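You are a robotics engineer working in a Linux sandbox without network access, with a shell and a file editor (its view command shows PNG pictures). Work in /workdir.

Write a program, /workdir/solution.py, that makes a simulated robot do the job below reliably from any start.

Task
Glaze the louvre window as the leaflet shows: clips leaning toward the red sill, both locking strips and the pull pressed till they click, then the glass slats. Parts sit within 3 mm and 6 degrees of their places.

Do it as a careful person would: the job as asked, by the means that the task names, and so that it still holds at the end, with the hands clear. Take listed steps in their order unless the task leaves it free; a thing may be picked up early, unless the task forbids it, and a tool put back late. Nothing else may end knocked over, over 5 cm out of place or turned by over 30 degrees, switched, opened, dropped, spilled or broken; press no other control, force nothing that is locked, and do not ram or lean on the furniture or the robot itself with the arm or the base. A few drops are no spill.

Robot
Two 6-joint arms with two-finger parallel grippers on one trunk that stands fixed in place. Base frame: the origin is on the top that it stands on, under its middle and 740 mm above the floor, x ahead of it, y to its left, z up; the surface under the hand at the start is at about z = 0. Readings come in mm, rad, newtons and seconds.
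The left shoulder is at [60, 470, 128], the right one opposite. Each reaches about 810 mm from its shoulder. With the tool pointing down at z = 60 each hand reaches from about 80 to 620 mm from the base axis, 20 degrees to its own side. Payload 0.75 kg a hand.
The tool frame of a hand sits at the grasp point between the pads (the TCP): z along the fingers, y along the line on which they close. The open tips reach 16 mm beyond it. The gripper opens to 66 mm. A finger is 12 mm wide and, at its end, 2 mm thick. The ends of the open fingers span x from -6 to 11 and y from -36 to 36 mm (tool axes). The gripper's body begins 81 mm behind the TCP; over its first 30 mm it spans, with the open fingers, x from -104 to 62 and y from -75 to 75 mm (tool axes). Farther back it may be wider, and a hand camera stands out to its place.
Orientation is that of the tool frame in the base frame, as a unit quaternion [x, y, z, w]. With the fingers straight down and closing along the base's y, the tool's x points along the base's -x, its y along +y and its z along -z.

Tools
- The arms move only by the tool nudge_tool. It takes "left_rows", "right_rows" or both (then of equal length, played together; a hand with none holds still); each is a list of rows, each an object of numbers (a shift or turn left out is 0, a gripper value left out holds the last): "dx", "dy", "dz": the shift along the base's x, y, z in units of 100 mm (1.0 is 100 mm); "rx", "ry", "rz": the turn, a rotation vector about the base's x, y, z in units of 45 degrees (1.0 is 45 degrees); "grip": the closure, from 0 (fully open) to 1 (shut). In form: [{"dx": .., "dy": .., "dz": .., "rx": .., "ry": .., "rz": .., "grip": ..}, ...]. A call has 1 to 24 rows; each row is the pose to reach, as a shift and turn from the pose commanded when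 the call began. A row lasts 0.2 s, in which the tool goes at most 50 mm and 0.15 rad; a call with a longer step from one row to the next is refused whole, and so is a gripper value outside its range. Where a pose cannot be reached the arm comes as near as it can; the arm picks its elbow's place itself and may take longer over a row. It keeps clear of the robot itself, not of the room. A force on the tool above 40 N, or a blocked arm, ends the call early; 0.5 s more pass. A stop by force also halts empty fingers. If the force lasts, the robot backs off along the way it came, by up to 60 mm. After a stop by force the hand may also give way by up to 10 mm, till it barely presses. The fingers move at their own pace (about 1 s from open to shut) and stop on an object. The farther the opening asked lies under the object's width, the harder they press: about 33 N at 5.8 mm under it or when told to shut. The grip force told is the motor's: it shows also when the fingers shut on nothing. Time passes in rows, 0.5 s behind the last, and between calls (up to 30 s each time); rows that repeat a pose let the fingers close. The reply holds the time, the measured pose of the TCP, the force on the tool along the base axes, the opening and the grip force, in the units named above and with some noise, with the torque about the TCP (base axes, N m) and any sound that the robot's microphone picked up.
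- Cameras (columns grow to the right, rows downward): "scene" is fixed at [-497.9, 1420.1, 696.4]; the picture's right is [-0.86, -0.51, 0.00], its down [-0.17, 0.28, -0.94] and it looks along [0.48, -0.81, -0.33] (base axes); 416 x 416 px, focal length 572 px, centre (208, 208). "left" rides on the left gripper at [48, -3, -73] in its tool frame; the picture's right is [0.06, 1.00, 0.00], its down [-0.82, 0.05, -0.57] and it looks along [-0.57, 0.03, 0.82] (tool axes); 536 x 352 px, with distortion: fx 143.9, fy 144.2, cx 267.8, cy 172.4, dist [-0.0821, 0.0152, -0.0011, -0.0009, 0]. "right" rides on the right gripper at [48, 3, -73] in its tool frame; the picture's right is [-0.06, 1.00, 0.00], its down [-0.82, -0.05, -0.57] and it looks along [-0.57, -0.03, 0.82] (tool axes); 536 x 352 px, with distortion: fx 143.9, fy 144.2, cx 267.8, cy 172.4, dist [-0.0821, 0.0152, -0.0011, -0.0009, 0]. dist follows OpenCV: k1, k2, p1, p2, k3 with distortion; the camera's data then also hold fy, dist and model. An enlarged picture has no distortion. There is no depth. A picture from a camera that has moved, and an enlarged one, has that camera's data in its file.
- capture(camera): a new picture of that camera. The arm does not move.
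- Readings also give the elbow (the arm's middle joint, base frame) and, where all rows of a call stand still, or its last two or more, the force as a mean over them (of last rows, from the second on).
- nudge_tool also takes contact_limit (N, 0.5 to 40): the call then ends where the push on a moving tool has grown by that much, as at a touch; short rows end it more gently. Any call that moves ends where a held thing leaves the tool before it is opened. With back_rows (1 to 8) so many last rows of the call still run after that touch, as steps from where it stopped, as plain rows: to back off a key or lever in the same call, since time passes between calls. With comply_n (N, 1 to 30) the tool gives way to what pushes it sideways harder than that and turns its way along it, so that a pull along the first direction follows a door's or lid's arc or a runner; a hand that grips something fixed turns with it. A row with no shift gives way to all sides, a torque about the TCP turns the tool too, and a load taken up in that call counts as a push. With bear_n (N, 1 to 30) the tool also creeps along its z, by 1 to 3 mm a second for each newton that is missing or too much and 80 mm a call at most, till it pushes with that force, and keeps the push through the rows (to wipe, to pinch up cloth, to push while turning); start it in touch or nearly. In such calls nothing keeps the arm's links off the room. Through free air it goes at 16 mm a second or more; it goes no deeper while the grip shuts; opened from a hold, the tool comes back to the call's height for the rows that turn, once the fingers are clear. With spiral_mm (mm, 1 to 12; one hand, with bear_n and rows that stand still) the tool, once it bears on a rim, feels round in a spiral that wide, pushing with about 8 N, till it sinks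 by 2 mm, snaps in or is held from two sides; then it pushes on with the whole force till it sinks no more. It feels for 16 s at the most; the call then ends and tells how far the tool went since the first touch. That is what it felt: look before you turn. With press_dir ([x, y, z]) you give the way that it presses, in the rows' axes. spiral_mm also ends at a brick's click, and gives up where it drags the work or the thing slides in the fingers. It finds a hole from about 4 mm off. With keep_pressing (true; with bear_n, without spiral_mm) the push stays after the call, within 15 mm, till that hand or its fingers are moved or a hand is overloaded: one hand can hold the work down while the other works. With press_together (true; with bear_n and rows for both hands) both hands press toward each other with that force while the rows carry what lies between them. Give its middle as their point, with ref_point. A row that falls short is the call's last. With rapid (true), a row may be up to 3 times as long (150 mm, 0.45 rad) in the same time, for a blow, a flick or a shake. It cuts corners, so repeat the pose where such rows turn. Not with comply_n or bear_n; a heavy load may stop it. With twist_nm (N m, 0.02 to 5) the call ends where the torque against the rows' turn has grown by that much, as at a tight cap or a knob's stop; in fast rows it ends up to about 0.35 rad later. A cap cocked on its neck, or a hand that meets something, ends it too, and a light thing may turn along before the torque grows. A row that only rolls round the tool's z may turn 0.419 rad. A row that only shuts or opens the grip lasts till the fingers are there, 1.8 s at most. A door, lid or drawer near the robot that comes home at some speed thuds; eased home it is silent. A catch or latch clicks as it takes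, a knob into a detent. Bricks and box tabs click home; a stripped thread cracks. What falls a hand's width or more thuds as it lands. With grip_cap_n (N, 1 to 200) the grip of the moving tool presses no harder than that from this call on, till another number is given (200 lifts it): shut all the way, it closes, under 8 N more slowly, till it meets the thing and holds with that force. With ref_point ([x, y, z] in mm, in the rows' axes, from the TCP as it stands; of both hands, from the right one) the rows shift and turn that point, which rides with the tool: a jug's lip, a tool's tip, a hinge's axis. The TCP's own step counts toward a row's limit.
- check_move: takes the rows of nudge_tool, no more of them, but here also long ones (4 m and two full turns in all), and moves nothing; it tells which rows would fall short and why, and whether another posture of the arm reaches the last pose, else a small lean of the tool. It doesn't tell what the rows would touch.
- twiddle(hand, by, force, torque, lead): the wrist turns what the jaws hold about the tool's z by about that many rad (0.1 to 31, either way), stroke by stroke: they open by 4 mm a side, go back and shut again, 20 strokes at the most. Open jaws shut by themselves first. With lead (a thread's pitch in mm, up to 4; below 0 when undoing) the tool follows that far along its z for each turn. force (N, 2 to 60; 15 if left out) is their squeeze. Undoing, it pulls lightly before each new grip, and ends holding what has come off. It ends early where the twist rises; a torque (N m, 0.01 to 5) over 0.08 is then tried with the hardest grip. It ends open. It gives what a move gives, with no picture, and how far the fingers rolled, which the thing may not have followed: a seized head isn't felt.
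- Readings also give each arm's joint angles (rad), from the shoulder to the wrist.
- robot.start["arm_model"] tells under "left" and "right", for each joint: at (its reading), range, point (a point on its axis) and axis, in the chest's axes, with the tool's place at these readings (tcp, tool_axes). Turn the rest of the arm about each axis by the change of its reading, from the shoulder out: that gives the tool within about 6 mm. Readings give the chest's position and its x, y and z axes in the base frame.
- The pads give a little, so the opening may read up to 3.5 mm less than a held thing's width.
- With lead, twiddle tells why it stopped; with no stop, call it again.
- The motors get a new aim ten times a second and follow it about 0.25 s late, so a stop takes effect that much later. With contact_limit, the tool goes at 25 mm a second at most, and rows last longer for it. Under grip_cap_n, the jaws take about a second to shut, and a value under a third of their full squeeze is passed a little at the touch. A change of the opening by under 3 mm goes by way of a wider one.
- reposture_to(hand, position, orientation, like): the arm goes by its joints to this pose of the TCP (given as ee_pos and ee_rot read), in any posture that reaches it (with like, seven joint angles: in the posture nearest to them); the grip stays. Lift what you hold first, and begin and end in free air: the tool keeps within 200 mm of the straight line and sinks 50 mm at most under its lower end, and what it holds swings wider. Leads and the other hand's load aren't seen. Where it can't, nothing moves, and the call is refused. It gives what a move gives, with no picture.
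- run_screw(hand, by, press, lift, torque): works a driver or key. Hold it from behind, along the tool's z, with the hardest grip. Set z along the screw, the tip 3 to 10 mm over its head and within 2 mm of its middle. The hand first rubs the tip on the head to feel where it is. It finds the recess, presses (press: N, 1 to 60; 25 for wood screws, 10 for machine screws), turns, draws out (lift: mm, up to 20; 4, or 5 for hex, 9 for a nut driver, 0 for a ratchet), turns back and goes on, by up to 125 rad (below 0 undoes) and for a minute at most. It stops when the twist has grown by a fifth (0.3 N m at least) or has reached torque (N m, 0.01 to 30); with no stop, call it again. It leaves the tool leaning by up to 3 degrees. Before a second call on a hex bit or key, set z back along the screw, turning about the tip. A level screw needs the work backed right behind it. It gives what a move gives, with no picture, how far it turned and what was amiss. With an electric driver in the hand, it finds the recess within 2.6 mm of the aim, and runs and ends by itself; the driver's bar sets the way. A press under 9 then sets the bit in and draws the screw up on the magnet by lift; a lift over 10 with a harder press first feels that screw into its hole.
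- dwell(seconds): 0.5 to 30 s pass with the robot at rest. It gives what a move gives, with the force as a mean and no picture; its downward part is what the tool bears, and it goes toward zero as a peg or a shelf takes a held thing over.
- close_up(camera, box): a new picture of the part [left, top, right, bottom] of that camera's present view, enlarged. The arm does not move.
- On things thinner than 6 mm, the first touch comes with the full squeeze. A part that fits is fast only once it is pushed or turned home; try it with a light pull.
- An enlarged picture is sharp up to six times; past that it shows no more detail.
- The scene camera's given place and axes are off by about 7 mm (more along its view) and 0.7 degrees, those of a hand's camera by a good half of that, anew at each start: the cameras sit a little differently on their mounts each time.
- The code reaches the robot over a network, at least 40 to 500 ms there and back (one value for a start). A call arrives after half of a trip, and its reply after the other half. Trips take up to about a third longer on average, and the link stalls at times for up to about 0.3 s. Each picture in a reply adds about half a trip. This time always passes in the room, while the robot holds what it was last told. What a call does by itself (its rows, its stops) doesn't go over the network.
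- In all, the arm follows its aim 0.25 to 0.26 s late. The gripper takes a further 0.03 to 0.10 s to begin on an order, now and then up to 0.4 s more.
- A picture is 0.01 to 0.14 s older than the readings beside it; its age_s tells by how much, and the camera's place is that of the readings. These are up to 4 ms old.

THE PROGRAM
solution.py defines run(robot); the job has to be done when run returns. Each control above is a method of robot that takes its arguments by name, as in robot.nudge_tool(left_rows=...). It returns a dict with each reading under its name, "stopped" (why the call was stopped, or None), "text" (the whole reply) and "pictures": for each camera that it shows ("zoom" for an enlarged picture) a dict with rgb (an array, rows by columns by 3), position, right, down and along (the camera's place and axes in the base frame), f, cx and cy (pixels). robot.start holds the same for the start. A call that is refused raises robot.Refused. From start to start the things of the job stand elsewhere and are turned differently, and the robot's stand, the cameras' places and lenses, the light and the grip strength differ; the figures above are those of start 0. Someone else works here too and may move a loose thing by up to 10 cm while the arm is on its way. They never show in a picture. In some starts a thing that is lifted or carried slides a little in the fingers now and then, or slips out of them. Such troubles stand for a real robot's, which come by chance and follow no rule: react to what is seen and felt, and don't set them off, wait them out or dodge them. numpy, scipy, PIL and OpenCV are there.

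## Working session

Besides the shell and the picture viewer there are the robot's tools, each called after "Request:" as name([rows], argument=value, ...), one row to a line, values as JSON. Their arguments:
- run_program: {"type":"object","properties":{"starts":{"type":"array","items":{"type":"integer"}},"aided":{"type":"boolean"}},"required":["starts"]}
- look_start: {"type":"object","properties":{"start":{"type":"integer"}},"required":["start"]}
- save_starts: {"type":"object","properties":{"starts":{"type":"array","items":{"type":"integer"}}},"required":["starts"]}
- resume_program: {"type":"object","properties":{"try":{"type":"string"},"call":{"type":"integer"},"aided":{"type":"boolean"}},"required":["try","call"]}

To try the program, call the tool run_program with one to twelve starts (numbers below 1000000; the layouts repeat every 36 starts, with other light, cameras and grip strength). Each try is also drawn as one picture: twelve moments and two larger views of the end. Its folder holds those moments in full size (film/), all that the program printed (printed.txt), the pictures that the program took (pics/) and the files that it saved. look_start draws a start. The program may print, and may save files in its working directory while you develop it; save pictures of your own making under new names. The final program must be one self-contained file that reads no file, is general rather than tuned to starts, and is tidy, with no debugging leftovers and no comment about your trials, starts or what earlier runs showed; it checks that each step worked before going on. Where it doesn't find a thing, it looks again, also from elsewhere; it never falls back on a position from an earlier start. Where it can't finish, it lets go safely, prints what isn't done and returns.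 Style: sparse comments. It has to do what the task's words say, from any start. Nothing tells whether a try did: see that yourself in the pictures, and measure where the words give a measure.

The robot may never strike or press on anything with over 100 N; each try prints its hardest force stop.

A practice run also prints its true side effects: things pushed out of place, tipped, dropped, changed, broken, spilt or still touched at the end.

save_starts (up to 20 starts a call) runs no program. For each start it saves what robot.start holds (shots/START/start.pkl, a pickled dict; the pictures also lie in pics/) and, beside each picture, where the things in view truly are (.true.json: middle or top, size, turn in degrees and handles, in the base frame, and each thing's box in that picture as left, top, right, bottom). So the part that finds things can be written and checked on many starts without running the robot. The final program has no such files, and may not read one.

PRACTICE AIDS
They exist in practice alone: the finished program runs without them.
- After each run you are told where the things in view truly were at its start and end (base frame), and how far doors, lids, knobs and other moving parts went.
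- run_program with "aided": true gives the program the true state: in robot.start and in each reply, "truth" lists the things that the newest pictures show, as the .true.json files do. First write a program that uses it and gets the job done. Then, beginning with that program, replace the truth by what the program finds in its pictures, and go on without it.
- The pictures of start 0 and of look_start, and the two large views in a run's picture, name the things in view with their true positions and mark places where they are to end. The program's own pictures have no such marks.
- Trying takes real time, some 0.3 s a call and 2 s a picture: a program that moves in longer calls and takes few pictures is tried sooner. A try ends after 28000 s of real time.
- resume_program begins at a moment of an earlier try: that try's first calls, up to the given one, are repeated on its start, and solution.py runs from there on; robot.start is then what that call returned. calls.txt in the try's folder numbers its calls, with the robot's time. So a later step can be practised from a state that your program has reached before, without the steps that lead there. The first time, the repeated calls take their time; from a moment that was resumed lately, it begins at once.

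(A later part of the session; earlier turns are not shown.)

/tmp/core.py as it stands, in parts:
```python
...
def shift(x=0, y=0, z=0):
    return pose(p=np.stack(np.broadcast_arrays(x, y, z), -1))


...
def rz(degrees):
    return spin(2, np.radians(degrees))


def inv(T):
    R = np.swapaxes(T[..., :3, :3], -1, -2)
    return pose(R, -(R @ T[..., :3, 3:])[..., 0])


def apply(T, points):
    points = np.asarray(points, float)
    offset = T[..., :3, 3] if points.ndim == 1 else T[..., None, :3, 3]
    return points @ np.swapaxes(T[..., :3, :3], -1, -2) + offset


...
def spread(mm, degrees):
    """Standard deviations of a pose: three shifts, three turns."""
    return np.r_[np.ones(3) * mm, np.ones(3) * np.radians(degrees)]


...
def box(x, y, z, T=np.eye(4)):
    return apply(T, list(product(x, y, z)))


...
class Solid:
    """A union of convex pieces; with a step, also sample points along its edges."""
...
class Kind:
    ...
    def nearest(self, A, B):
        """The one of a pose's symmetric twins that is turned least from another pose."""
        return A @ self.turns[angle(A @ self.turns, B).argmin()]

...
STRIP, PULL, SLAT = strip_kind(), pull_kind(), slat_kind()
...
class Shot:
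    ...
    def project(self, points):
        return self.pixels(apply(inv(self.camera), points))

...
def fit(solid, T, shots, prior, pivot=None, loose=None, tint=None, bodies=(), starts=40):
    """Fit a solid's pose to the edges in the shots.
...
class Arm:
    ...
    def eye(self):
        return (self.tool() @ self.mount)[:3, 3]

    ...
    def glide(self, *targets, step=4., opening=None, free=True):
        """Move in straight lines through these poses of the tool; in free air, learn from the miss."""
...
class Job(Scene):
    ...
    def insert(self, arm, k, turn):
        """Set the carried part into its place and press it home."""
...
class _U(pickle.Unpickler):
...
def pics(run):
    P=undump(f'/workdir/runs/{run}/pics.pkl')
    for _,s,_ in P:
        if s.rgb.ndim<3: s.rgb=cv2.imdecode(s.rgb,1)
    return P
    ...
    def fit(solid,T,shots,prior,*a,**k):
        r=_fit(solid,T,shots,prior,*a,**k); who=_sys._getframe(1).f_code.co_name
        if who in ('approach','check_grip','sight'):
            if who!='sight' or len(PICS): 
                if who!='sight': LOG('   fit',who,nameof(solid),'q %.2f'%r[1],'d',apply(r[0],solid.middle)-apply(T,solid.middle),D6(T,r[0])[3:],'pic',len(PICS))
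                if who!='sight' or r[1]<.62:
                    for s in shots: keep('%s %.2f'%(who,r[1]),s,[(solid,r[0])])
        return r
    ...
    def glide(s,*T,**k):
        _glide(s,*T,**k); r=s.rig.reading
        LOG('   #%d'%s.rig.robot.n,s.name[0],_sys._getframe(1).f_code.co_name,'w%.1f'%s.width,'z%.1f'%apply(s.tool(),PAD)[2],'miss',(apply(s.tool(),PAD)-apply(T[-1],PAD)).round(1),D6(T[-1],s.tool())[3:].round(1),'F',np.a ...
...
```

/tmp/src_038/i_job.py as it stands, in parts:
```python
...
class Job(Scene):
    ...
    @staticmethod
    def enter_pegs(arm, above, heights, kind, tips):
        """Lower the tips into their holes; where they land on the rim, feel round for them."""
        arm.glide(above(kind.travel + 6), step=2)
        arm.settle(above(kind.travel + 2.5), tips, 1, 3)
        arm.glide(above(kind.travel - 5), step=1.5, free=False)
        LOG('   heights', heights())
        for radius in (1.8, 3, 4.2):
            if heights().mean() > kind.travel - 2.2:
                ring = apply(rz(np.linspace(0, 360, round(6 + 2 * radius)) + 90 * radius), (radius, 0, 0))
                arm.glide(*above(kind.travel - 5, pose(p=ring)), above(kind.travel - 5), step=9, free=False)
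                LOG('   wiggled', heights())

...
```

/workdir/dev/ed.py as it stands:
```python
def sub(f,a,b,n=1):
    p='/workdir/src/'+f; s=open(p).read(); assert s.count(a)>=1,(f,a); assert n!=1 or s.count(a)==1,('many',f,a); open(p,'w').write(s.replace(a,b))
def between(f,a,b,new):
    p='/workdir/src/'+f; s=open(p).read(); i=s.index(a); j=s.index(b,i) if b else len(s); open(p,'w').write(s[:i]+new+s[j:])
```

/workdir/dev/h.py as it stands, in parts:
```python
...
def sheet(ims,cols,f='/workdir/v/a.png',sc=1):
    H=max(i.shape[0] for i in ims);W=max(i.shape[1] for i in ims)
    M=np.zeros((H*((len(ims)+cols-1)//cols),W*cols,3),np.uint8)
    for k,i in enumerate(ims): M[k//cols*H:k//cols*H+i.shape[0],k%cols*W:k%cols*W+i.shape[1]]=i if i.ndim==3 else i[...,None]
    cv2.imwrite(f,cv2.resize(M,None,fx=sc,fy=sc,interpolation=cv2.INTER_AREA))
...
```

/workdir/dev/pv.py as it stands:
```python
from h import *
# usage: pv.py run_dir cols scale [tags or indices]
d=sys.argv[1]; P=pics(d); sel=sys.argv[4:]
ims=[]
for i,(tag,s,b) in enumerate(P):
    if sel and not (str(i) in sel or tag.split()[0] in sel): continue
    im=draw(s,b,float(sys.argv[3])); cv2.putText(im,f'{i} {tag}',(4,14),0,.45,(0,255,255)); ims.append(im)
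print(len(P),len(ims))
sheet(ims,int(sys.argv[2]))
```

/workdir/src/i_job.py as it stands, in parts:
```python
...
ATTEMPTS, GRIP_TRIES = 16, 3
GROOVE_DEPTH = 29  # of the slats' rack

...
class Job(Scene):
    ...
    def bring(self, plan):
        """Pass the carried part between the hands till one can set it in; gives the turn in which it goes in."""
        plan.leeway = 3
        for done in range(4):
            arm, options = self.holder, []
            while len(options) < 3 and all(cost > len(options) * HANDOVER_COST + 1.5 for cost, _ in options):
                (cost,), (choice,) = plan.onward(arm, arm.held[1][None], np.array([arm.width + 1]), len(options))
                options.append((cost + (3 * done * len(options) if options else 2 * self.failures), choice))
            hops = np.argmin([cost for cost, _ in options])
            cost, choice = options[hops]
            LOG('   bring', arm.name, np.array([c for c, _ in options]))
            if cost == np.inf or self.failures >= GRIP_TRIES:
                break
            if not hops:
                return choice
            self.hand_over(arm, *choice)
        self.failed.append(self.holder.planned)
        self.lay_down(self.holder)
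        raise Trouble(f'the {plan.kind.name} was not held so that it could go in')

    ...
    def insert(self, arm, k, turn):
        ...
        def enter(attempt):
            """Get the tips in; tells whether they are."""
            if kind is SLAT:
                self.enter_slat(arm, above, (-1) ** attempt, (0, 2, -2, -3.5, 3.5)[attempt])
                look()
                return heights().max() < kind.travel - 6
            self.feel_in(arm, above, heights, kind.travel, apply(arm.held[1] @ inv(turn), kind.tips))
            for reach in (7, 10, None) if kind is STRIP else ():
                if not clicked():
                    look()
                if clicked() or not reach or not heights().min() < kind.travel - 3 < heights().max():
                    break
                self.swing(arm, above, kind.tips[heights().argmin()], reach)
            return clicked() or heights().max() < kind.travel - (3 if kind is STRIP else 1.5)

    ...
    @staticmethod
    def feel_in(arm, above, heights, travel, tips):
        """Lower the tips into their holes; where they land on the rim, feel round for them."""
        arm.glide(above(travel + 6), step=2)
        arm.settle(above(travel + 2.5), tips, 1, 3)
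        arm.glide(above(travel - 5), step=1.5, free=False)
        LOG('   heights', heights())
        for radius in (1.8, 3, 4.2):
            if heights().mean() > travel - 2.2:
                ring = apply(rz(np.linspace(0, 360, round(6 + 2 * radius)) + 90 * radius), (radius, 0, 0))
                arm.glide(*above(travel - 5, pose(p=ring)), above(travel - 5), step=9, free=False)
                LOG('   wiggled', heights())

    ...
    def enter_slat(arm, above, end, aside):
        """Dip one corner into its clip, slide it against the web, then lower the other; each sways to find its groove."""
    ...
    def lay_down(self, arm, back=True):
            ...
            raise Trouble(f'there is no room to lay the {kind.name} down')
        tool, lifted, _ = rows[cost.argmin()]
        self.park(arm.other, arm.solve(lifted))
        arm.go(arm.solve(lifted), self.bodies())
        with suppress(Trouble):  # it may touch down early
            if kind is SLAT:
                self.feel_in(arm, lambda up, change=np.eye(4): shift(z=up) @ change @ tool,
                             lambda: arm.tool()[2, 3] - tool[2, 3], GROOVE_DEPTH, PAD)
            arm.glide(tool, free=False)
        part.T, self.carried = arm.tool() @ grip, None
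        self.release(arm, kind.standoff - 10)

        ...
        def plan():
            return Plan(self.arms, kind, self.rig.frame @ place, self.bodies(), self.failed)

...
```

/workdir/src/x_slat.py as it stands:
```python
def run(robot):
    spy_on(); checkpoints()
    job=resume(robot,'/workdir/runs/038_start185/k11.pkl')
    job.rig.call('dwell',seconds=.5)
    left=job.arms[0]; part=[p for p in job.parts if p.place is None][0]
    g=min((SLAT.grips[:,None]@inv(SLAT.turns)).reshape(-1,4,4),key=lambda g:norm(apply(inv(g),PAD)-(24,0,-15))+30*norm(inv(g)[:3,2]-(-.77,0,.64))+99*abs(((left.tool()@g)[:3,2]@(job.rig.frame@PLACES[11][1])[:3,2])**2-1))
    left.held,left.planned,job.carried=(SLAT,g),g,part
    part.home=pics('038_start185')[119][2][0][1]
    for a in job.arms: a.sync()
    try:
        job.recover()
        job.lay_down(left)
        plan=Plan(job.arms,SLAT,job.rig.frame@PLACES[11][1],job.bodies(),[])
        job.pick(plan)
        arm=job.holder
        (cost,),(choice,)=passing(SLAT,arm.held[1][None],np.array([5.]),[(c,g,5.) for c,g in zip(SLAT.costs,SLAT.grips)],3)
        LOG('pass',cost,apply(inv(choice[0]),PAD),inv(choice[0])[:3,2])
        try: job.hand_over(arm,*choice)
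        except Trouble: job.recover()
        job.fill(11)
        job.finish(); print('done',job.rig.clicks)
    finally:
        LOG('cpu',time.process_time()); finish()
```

```bash
cd /workdir; cat > /tmp/r2.py <<'EOF'
import sys; sys.path.insert(0,'/workdir/dev')
from h import *
from scipy.optimize import least_squares
P=pics('041_start185'); shots=[P[2][1],P[3][1]]
ims=[cv2.resize(np.uint8(s.rgb)[...,::-1][20:330,150:480],None,fx=2.2,fy=2.2,interpolation=cv2.INTER_CUBIC) for s in shots]
sheet(ims,2)
best=[]
for h in (24,26,28,30,32,36):
 for L in (70,75,80,87):
  for xi,xo in ((70,90),(70,94),(74,90)):
   S=Solid([box((xi*s,xo*s),(-L,L),(0,h)) for s in (-1,1)]+[box((-xi,xi),(-5,5),(0,4))],4)
   T0=shift(267,466)@rz(90)
   T,q,_=fit(S,T0,shots,spread((3,3,.1),(.1,.1,1)),T0,spread(.8,.15),bodies=P[2][2])
   best.append((round(q,2),h,L,xi,xo,T[:2,3].round(1).tolist()))
for b in sorted(best)[::-1][:8]: print(b)
EOF
OMP_NUM_THREADS=1 python3 /tmp/r2.py
```

```text
(np.float64(0.59), 36, 75, 70, 94, [265.3, 465.1])
(np.float64(0.57), 36, 70, 70, 94, [262.0, 465.0])
(np.float64(0.57), 26, 70, 74, 90, [263.6, 464.4])
(np.float64(0.56), 28, 80, 70, 94, [266.8, 461.9])
(np.float64(0.56), 26, 87, 74, 90, [269.6, 464.2])
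(np.float64(0.55), 36, 87, 70, 94, [264.1, 465.4])
(np.float64(0.55), 26, 87, 70, 94, [268.8, 468.3])
(np.float64(0.54), 30, 80, 70, 94, [267.7, 462.1])
```

View /workdir/v/a.png

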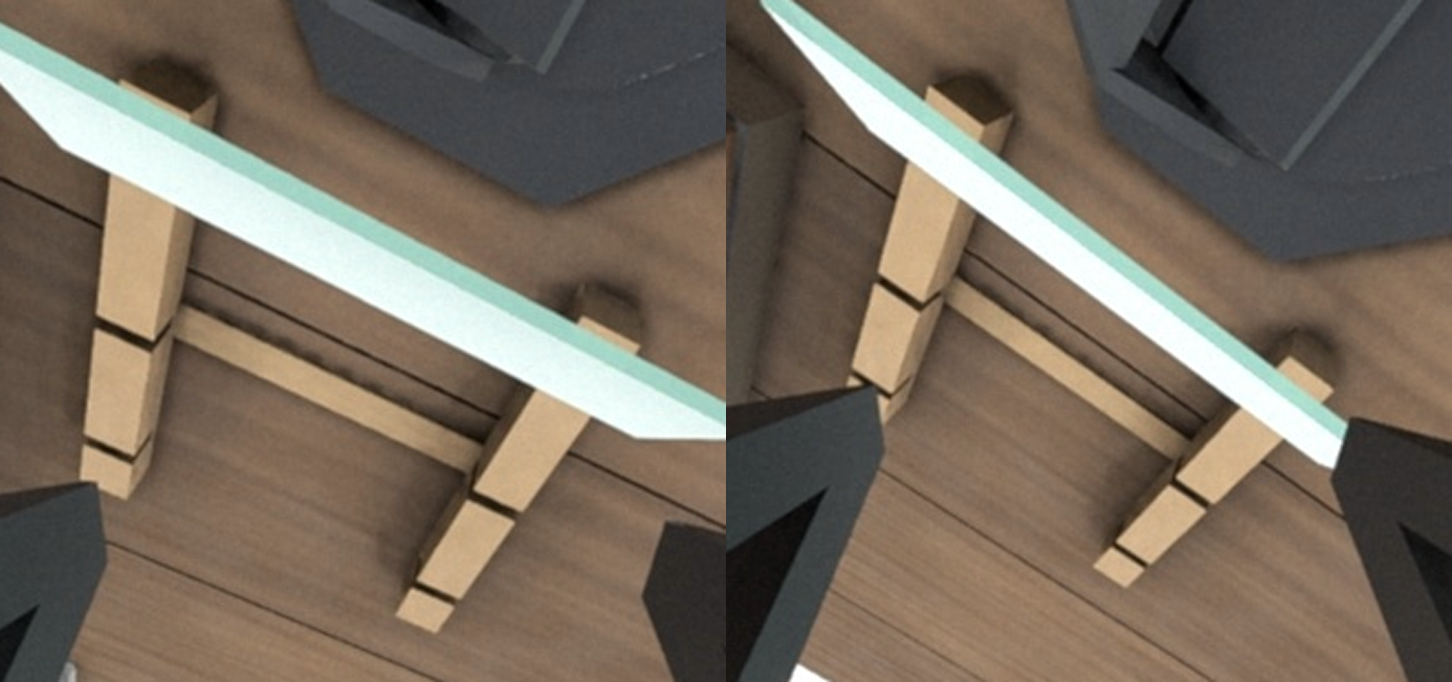

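```bash
cd /workdir; cat > /tmp/r3.py <<'EOF'
import sys; sys.path.insert(0,'/workdir/dev')
from h import *
from scipy.optimize import least_squares
P=pics('041_start185'); shots=[P[2][1],P[3][1]]
for a,b in (((97,316),(154,275)),((473,484),(450,471)),((396,614),(368,571)),((437,632),(401,587)),((516,514),(481,500)),((154,338),(195,302)),((172,325),(218,292))):
    uv=[(np.array(p)+.5)/2.2-.5+(150,20) for p in (a,b)]
    r=least_squares(lambda p:np.concatenate([s.project(p[None])[0]-u for s,u in zip(shots,uv)]),[265,465,30.]); print(r.x,r.fun)
EOF
OMP_NUM_THREADS=1 python3 /tmp/r3.py
```

```text
[263.19 368.28  29.45] [ 0.43  0.45 -0.37 -0.61]
[270.06 539.16  16.32] [-0.25 -0.07  0.27  0.13]
[314.21 530.06  67.04] [ 0.44  0.14 -0.47 -0.25]
[349.47 560.95  31.19] [ 0.  0. -0. -0.]
[286.84 568.29  -0.88] [-0.72 -0.15  0.79  0.31]
[244.83 398.95  54.19] [-0.11 -0.1   0.1   0.14]
[265.68 392.61   8.59] [ 0.12  0.11 -0.11 -0.15]
```

```bash
cd /workdir; sed -i 's/^GROOVE_DEPTH = 29/GROOVE_DEPTH = 22/' src/i_job.py; ./mk.sh x_slat.py
```

```text
2349 solution.py
```

Request:
resume_program(try="038_start185", call=526)

```text
start 185: the program crashed; ended at 1222 s after 27 calls; force stops 1, the hardest at 42 N; side effects: louvre glass1 is still touched; picture: runs/042_start185/film.png
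truly, at the start (base frame, mm): louvre window frame middle [370.0, 151.0, 20.0], turned 87.0 degrees; slat clip middle [494.0, -189.0, 13.0], turned -6.0 degrees; slat clip middle [466.0, -242.0, 13.0], turned -155.0 degrees; slat clip middle [141.0, -245.0, 11.0], turned -38.0 degrees; slat clip middle [65.0, -322.0, 11.0], turned -87.0 degrees; slat clip middle [128.0, -128.0, 11.0], turned 33.0 degrees; slat clip middle [205.0, -253.0, 14.0], turned -50.0 degrees; glass slat middle [205.0, 465.0, 51.0], turned -90.0 degrees; glass slat middle [265.0, 465.0, 51.0], turned -90.0 degrees; glass slat middle [325.0, 465.0, 51.0], turned -90.0 degrees; locking strip middle [305.0, -58.0, 16.0], turned -90.0 degrees; locking strip middle [400.0, -108.0, 16.0], turned -88.0 degrees; brass pull middle [340.0, -356.0, 18.0], turned 57.0 degrees; leaflet middle [641.0, 159.0, 133.0], turned -89.0 degrees
truly, at the end (base frame, mm): louvre window frame middle [370.0, 151.0, 20.0], turned 87.0 degrees; slat clip middle [353.0, 33.0, 52.0], turned 87.0 degrees; slat clip middle [278.0, 37.0, 52.0], turned 87.0 degrees; slat clip middle [428.0, 29.0, 52.0], turned 86.0 degrees; slat clip middle [292.0, 275.0, 52.0], turned 87.0 degrees; slat clip middle [441.0, 266.0, 52.0], turned 87.0 degrees; slat clip middle [367.0, 270.0, 52.0], turned 87.0 degrees; glass slat middle [182.0, 463.0, 67.0], turned -91.0 degrees; glass slat middle [367.0, 151.0, 63.0], turned -93.0 degrees; glass slat middle [292.0, 156.0, 63.0], turned -93.0 degrees; locking strip middle [356.0, 18.0, 42.0], turned -93.0 degrees; locking strip middle [372.0, 285.0, 42.0], turned -93.0 degrees; brass pull middle [493.0, 144.0, 49.0], turned 80.0 degrees
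Traceback (most recent call last):
  File "solution.py", line 2340, in run
    job.pick(plan)
    ~~~~~~~~^^^^^^
  File "solution.py", line 2315, in g
    try: return f(s,*a,**k)
                ~^^^^^^^^^^
  File "solution.py", line 1909, in pick
    arm, grip, width, opening = choice or snatching(self.arms, part.kind, part.T, self.bodies(part), self.failed)
                                          ~~~~~~~~~^^^^^^^^^^^^^^^^^^^^^^^^^^^^^^^^^^^^^^^^^^^^^^^^^^^^^^^^^^^^^^
  File "solution.py", line 1441, in snatching
    raise Trouble(f'no hand gets at the {kind.name}')
<run_path>.Trouble: no hand gets at the slat
```

```bash
cd /workdir; cat runs/042_start185/log.txt | cut -c1-160; tail -30 runs/042_start185/calls.txt | cut -c1-200
```

```text
> recover #500 t1161 cpu3
   examine 0.80 [ 7.79 -0.74 25.19  1.21  9.11 -0.25] pic 0
> lay_down #504 t1165 cpu4 left
   #508 l feel_in w4.5 z118.9 miss [ 0.3 -0.3  1.4] [0.  0.4 0.4] F [1. 3. 6.]
   #509 l settle w4.5 z116.8 miss [ 0.4 -0.3  2.7] [0.  0.6 0.2] F [-0.  3. 12.]
   #510 l settle w4.5 z116.7 miss [ 0.5 -0.2  2.7] [0.2 0.6 0.2] F [3. 8. 9.]
   #511 l settle w4.5 z116.7 miss [ 0.5 -0.4  2.7] [0.3 0.5 0.1] F [2. 8. 6.]
   #512 l feel_in w4.5 z116.3 miss [ 2.1 -0.6  9.7] [0.8 1.5 0.3] F [-2.  8. 30.]
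   heights 26.45325579236666
   #513 l feel_in w4.5 z116.1 miss [ 2.6 -0.8  9.6] [1.1 1.9 0.1] F [-6.  4. 26.]
   wiggled 26.23373391762958
   #514 l feel_in w4.5 z115.7 miss [ 1.5 -1.1  9.1] [1.  1.7 0.4] F [-4. -1. 22.]
   wiggled 25.79621468995508
   #515 l feel_in w4.5 z115.2 miss [ 1.9 -1.4  8.7] [0.5 1.7 0.1] F [ 3.  8. 16.]
   wiggled 25.34695198973273
   #516 nudge_tool | stopped in row 5 (left hand): the force on the tool passed its limit at 42 N (the readings are from after the stop); the commanded pose is 
!!  the left arm stopped: stopped in row 5 (left hand): the force on the tool passed its limit at 42 N (the readings are from after the stop); the commanded pos
   #520 l back_off w12.6 z139.4 miss [-0.6 -0.3 -0.6] [ 0.2  0.2 -0.3] F [-2. -7. -2.]
> pick #520 t1212 cpu5
> locate #520 t1212 cpu5 ('slat', [210.0, 461.0, 79.0])
   seek slat 0.76 [182.5 464.1  66.7] tilt 144 low 27.9 pic 2
   plan inf
   snatch inf left [-0.  0.  3.] [-0.46 -0.63  0.62] 5 17
!!  no hand gets at the slat
cpu 7.12299736
524 1155.5 s nudge_tool
525 1155.9 s close_up
526 1156.5 s close_up
527 1158.0 s dwell
528 1159.8 s reposture_to
529 1160.8 s reposture_to
530 1162.7 s dwell
531 1164.9 s nudge_tool
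532 1165.2 s close_up
533 1165.8 s close_up
534 1172.5 s nudge_tool
535 1178.3 s nudge_tool
536 1180.6 s nudge_tool
537 1185.8 s nudge_tool
538 1187.3 s nudge_tool
539 1188.6 s nudge_tool
540 1189.9 s nudge_tool
541 1192.3 s nudge_tool
542 1195.8 s nudge_tool
543 1199.7 s nudge_tool
544 1204.0 s nudge_tool
545 1205.9 s nudge_tool
546 1207.0 s reposture_to
547 1208.0 s reposture_to
548 1209.5 s nudge_tool
549 1212.1 s nudge_tool
550 1218.0 s nudge_tool
551 1218.3 s close_up
552 1221.7 s nudge_tool
553 1222.1 s close_up
```

```bash
cd /workdir; cat > /tmp/e.py <<'EOF'
import sys; sys.path.insert(0,'/workdir/dev')
from ed import *
f='i_job.py'; F='src/i_job.py'
sub(f,"self.feel_in(arm, above, heights, kind.travel, apply(","self.enter_pegs(arm, above, heights, kind.travel, apply(")
sub(f,"def feel_in(","def enter_pegs(")
between(f,"            if kind is SLAT:\n                self.feel_in","            arm.glide(tool, free=False)\n        part.T, self.carried","""            if kind is SLAT:
                rack = kind.nearest(tool @ grip, np.eye(4))
                self.enter_slat(arm, lambda up, change=np.eye(4): rack @ shift(z=up - kind.travel + RACK_DEPTH) @ change
                                @ inv(rack) @ tool, 1, 0)
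""")
sub(f,"GROOVE_DEPTH = 22  # of the slats' rack\n","RACK_DEPTH = 28  # of the grooves in which the slats stand\n")
sub(f,"if cost == np.inf or self.failures >= GRIP_TRIES:","if cost == np.inf or self.failures >= GRIP_TRIES and plan.kind is not SLAT:")
EOF
python3 /tmp/e.py; sed -i 's/rack = kind.nearest(tool @ grip, np.eye(4))/rack = max(tool @ grip @ kind.turns, key=lambda T: T[2, 2])/' src/i_job.py; ./mk.sh x_slat.py
```

```text
2350 solution.py
```

Request:
resume_program(try="038_start185", call=526)

```text
start 185: the program ran to its end; ended at 1450 s after 105 calls; force stops 0; side effects: none; picture: runs/043_start185/film.png
truly, at the start (base frame, mm): louvre window frame middle [370.0, 151.0, 20.0], turned 87.0 degrees; slat clip middle [494.0, -189.0, 13.0], turned -6.0 degrees; slat clip middle [466.0, -242.0, 13.0], turned -155.0 degrees; slat clip middle [141.0, -245.0, 11.0], turned -38.0 degrees; slat clip middle [65.0, -322.0, 11.0], turned -87.0 degrees; slat clip middle [128.0, -128.0, 11.0], turned 33.0 degrees; slat clip middle [205.0, -253.0, 14.0], turned -50.0 degrees; glass slat middle [205.0, 465.0, 51.0], turned -90.0 degrees; glass slat middle [265.0, 465.0, 51.0], turned -90.0 degrees; glass slat middle [325.0, 465.0, 51.0], turned -90.0 degrees; locking strip middle [305.0, -58.0, 16.0], turned -90.0 degrees; locking strip middle [400.0, -108.0, 16.0], turned -88.0 degrees; brass pull middle [340.0, -356.0, 18.0], turned 57.0 degrees; leaflet middle [641.0, 159.0, 133.0], turned -89.0 degrees
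truly, at the end (base frame, mm): louvre window frame middle [370.0, 151.0, 20.0], turned 87.0 degrees; slat clip middle [353.0, 33.0, 52.0], turned 87.0 degrees; slat clip middle [278.0, 37.0, 52.0], turned 87.0 degrees; slat clip middle [428.0, 29.0, 52.0], turned 87.0 degrees; slat clip middle [292.0, 275.0, 52.0], turned 87.0 degrees; slat clip middle [442.0, 266.0, 52.0], turned 87.0 degrees; glass slat middle [442.0, 147.0, 63.0], turned -93.0 degrees; glass slat middle [367.0, 151.0, 63.0], turned -93.0 degrees; glass slat middle [292.0, 156.0, 63.0], turned -93.0 degrees; locking strip middle [356.0, 18.0, 42.0], turned -93.0 degrees; locking strip middle [372.0, 285.0, 42.0], turned -93.0 degrees; brass pull middle [493.0, 144.0, 49.0], turned 80.0 degrees
done 3
```

```bash
cd /workdir; cat runs/043_start185/log.txt | cut -c1-160
```

```text
> recover #500 t1161 cpu3
   examine 0.78 [ 7.26 -0.79 25.33  1.24  9.2  -0.26] pic 0
> lay_down #504 t1165 cpu4 left
   #508 l enter_slat w4.5 z135.1 miss [-0.2  0.  -0.3] [-0.1 -0.2  0.1] F [ 2. -0.  1.]
   #509 l settle w4.5 z129.3 miss [-0.1 -0.4 -0.1] [ 0.1 -0.   0.1] F [2. 1. 2.]
   #511 l enter_slat w4.5 z106.0 miss [0.1 0.5 2.4] [ 0.2  0.5 -0.2] F [ 1. 10.  3.]
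   #512 l lay_down w4.8 z100.5 miss [ 0.8  0.2 10.9] [ 0.6  2.  -0.1] F [-4.  8. 34.]
   #514 l back_off w12.6 z126.7 miss [-0.5 -0.6 -0.1] [-0.2  0.1 -0.1] F [-2. -7. -0.]
> pick #514 t1201 cpu5
> locate #514 t1201 cpu5 ('slat', [209.0, 464.0, 64.0])
   seek slat 0.73 [203.9 461.2  66.4] tilt 172 low 5.3 pic 2
   plan 5.0 left [24. -0. -3.] [-0.64  0.    0.77] 5 18
   #522 l approach w18.5 z136.4 miss [ 0.3 -0.7 -0.1] [ 0.1 -0.1 -0.1] F [ 5. -4.  0.]
   fit approach slat q 0.86 d [3.01 0.77 0.88] [-0.04  0.01  0.05] pic 4
   #524 l grasp w18.5 z94.6 miss [-0.1  0.1  0.6] [0.2 0.  0.2] F [-1. -2.  3.]
   #525 l settle w18.5 z86.5 miss [-0.4  0.4  0. ] [0.1 0.1 0.2] F [ 1. -2.  3.]
   #526 l grasp w18.5 z73.8 miss [-0.2 -0.3  0.1] [0.  0.1 0. ] F [-0. -2.  4.]
   width 4.5 of 5.0
   #528 l back_off w4.5 z141.2 miss [-0.1 -1.  -1.1] [ 0.3  0.1 -0.2] F [-1. -1. -7.]
pass 4.18750397347178 [0. 0. 3.] [-0.17  0.   -0.98]
> hand_over #528 t1234 cpu7 left
   #533 r approach w17.4 z233.2 miss [ 8.8 -2.7 -4.7] [1.5 0.1 0.7] F [11.  5. -4.]
   fit approach slat q 0.37 d [-0.4  -4.34  1.44] [3.34 1.11 0.25] pic 6
   fit approach slat q 0.69 d [-12.67 -12.54  -9.26] [-4.58 -7.92 -0.12] pic 8
   #535 r grasp w16.8 z215.9 miss [ 27.2 -12.2  -4.8] [ 3.7 -0.3  0.5] F [  6. -10.   3.]
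!!  the fingers met something at the slat
> recover #535 t1254 cpu8
   #537 r back_off w17.1 z216.1 miss [12.  -3.5 -4.1] [1.8 0.  0.6] F [ 8. 10. -6.]
   examine 0.93 [-16.01 -15.03  14.08   1.89 -40.56  -0.25] pic 10
== mark k11 call 540
> fill #540 t1263 cpu10 11
> bring #540 t1263 cpu10
   bring left [  inf   inf 13.38]
> hand_over #540 t1263 cpu10 left
   #549 r approach w18.5 z172.4 miss [ 0.9 -0.5  0.2] [ 0.3  0.3 -0. ] F [-8. -4.  3.]
   fit approach slat q 0.89 d [ 1.79  1.2  -3.27] [-1.03  0.79 -0.54] pic 12
   #551 r grasp w18.5 z174.6 miss [-1.7 -0.6 -0. ] [-0.  -0.   0.4] F [-7. -8.  2.]
   #552 r settle w18.5 z175.7 miss [-0.1 -0.1 -0.2] [-0.   0.2  0.3] F [-7. -8.  3.]
   #553 r grasp w18.5 z178.7 miss [ 0.4 -0.5  0.5] [-0.1  0.1  0. ] F [-7. -8.  3.]
   width 4.5 of 5.0
   #556 l back_off w12.6 z201.6 miss [1.5 0.5 0.3] [-0.1 -0.  -0.2] F [ 7. -4. -3.]
   bring right [  inf 12.02   inf]
> hand_over #558 t1318 cpu11 right
   #567 l approach w17.4 z224.2 miss [0.7 0.6 1.1] [-0.3  0.3  0.1] F [-10.   9.  -4.]
   fit approach slat q 0.67 d [ 3.63  3.17 -2.4 ] [ 1.   -0.55  0.09] pic 14
   #569 l grasp w17.4 z182.8 miss [-1.   0.3  0.1] [-0.2  0.2  0.1] F [ 2. -0.  4.]
   #570 l settle w17.4 z177.7 miss [-0.3  0.  -0.6] [0.1 0.2 0. ] F [-8. 10.  0.]
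   #571 l grasp w17.4 z167.3 miss [-0.7  2.  -3.5] [ 0.5  0.1 -0.1] F [-5.  8. -1.]
   #572 l grasp w17.4 z170.5 miss [1.2 0.4 0.1] [-0.1  0.  -0.4] F [-2.  5. -3.]
   width 4.5 of 5.0
   #575 r back_off w12.6 z178.8 miss [-0.3  0.9  0.3] [ 0.   0.1 -0. ] F [ 1.  7. -3.]
   bring left [2.89]
> insert #577 t1376 cpu12 left 11
   sight left True 0.77 [ 0.73 -0.33  0.57 -0.03 -0.06 -0.19]
   #582 l insert w4.5 z152.2 miss [ 1.4  1.7 -5.8] [-0.3 -0.1 -0.5] F [14. -4. -4.]
> watch #582 t1394 cpu12 right ('slat', [499.0, 142.0, 151.0])
   sight left True 0.80 [ 0.18 -0.85  0.33 -0.11 -0.02 -0.01]
   sight right True 0.87 [ 0.62 -0.46  0.26  0.05 -0.35 -0.03]
   fit check_grip slat q 0.45 d [-1.93  0.26 -0.13] [-1.46  0.47  0.06] pic 16
   fit check_grip slat q 0.90 d [ -1.19 -13.54  -0.8 ] [ 0.5   0.53 -0.15] pic 18
   tips [[-11.7, -4.1, 105.8], [-11.7, -2.7, 103.7]]
   #587 l enter_slat w4.5 z138.8 miss [ 0.6  0.8 -0.5] [ 0.2 -0.1 -0. ] F [19. -6. -3.]
   #588 l settle w4.5 z134.0 miss [ 0.9  0.3 -0.2] [-0.1 -0.  -0.2] F [21. -5. -3.]
   #590 l enter_slat w4.5 z112.7 miss [-0.1  0.2 -0.7] [-0.1  0.1 -0.2] F [-15.   5.  -2.]
   sight left True 0.81 [ 1.09  0.38 -0.2   0.   -0.32 -0.06]
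   sight right True 0.90 [ 0.3   0.07  0.1   0.03 -0.   -0.05]
   fit check_grip slat q 0.97 d [0.12 0.3  0.27] [ 0.42  0.14 -0.14] pic 20
   tips [[-0.3, -0.1, 53.4], [-0.3, 0.2, 52.8]]
   #593 l insert w4.5 z66.9 miss [1.5 1.  2. ] [0.3 0.3 0.2] F [14. -4. -4.]
   heights [ 0.22 -0.94]
   #594 l insert w4.5 z67.0 miss [-0.  -0.1  0.1] [-0.  -0.   0.1] F [ 3. -1. -2.]
   #596 l back_off w12.6 z102.8 miss [-0.1 -0.3  0.1] [-0.   0.1 -0.2] F [-13.   3.   0.]
> lock #596 t1432 cpu14
> inspect #596 t1432 cpu14 ('slat', [440.0, 145.0, 63.0])
   sight left True 0.73 [-0.63  0.72 -1.16  0.   -0.09  0.07]
   sight right True 0.90 [-0.08  0.06 -0.48 -0.13 -0.01  0.  ]
END 11 0.75 off 0.8 apart 1.3 turned 0.5 [-0.28 -0.58 -0.47  0.46  0.15  0.17] 3 pic 22
> finish #598 t1432 cpu14
cpu 14.81983421
```

```bash
cd /workdir; python3 dev/pv.py 043_start185 3 .8 2 3 8 9 10 12
```

```text
24 6
```

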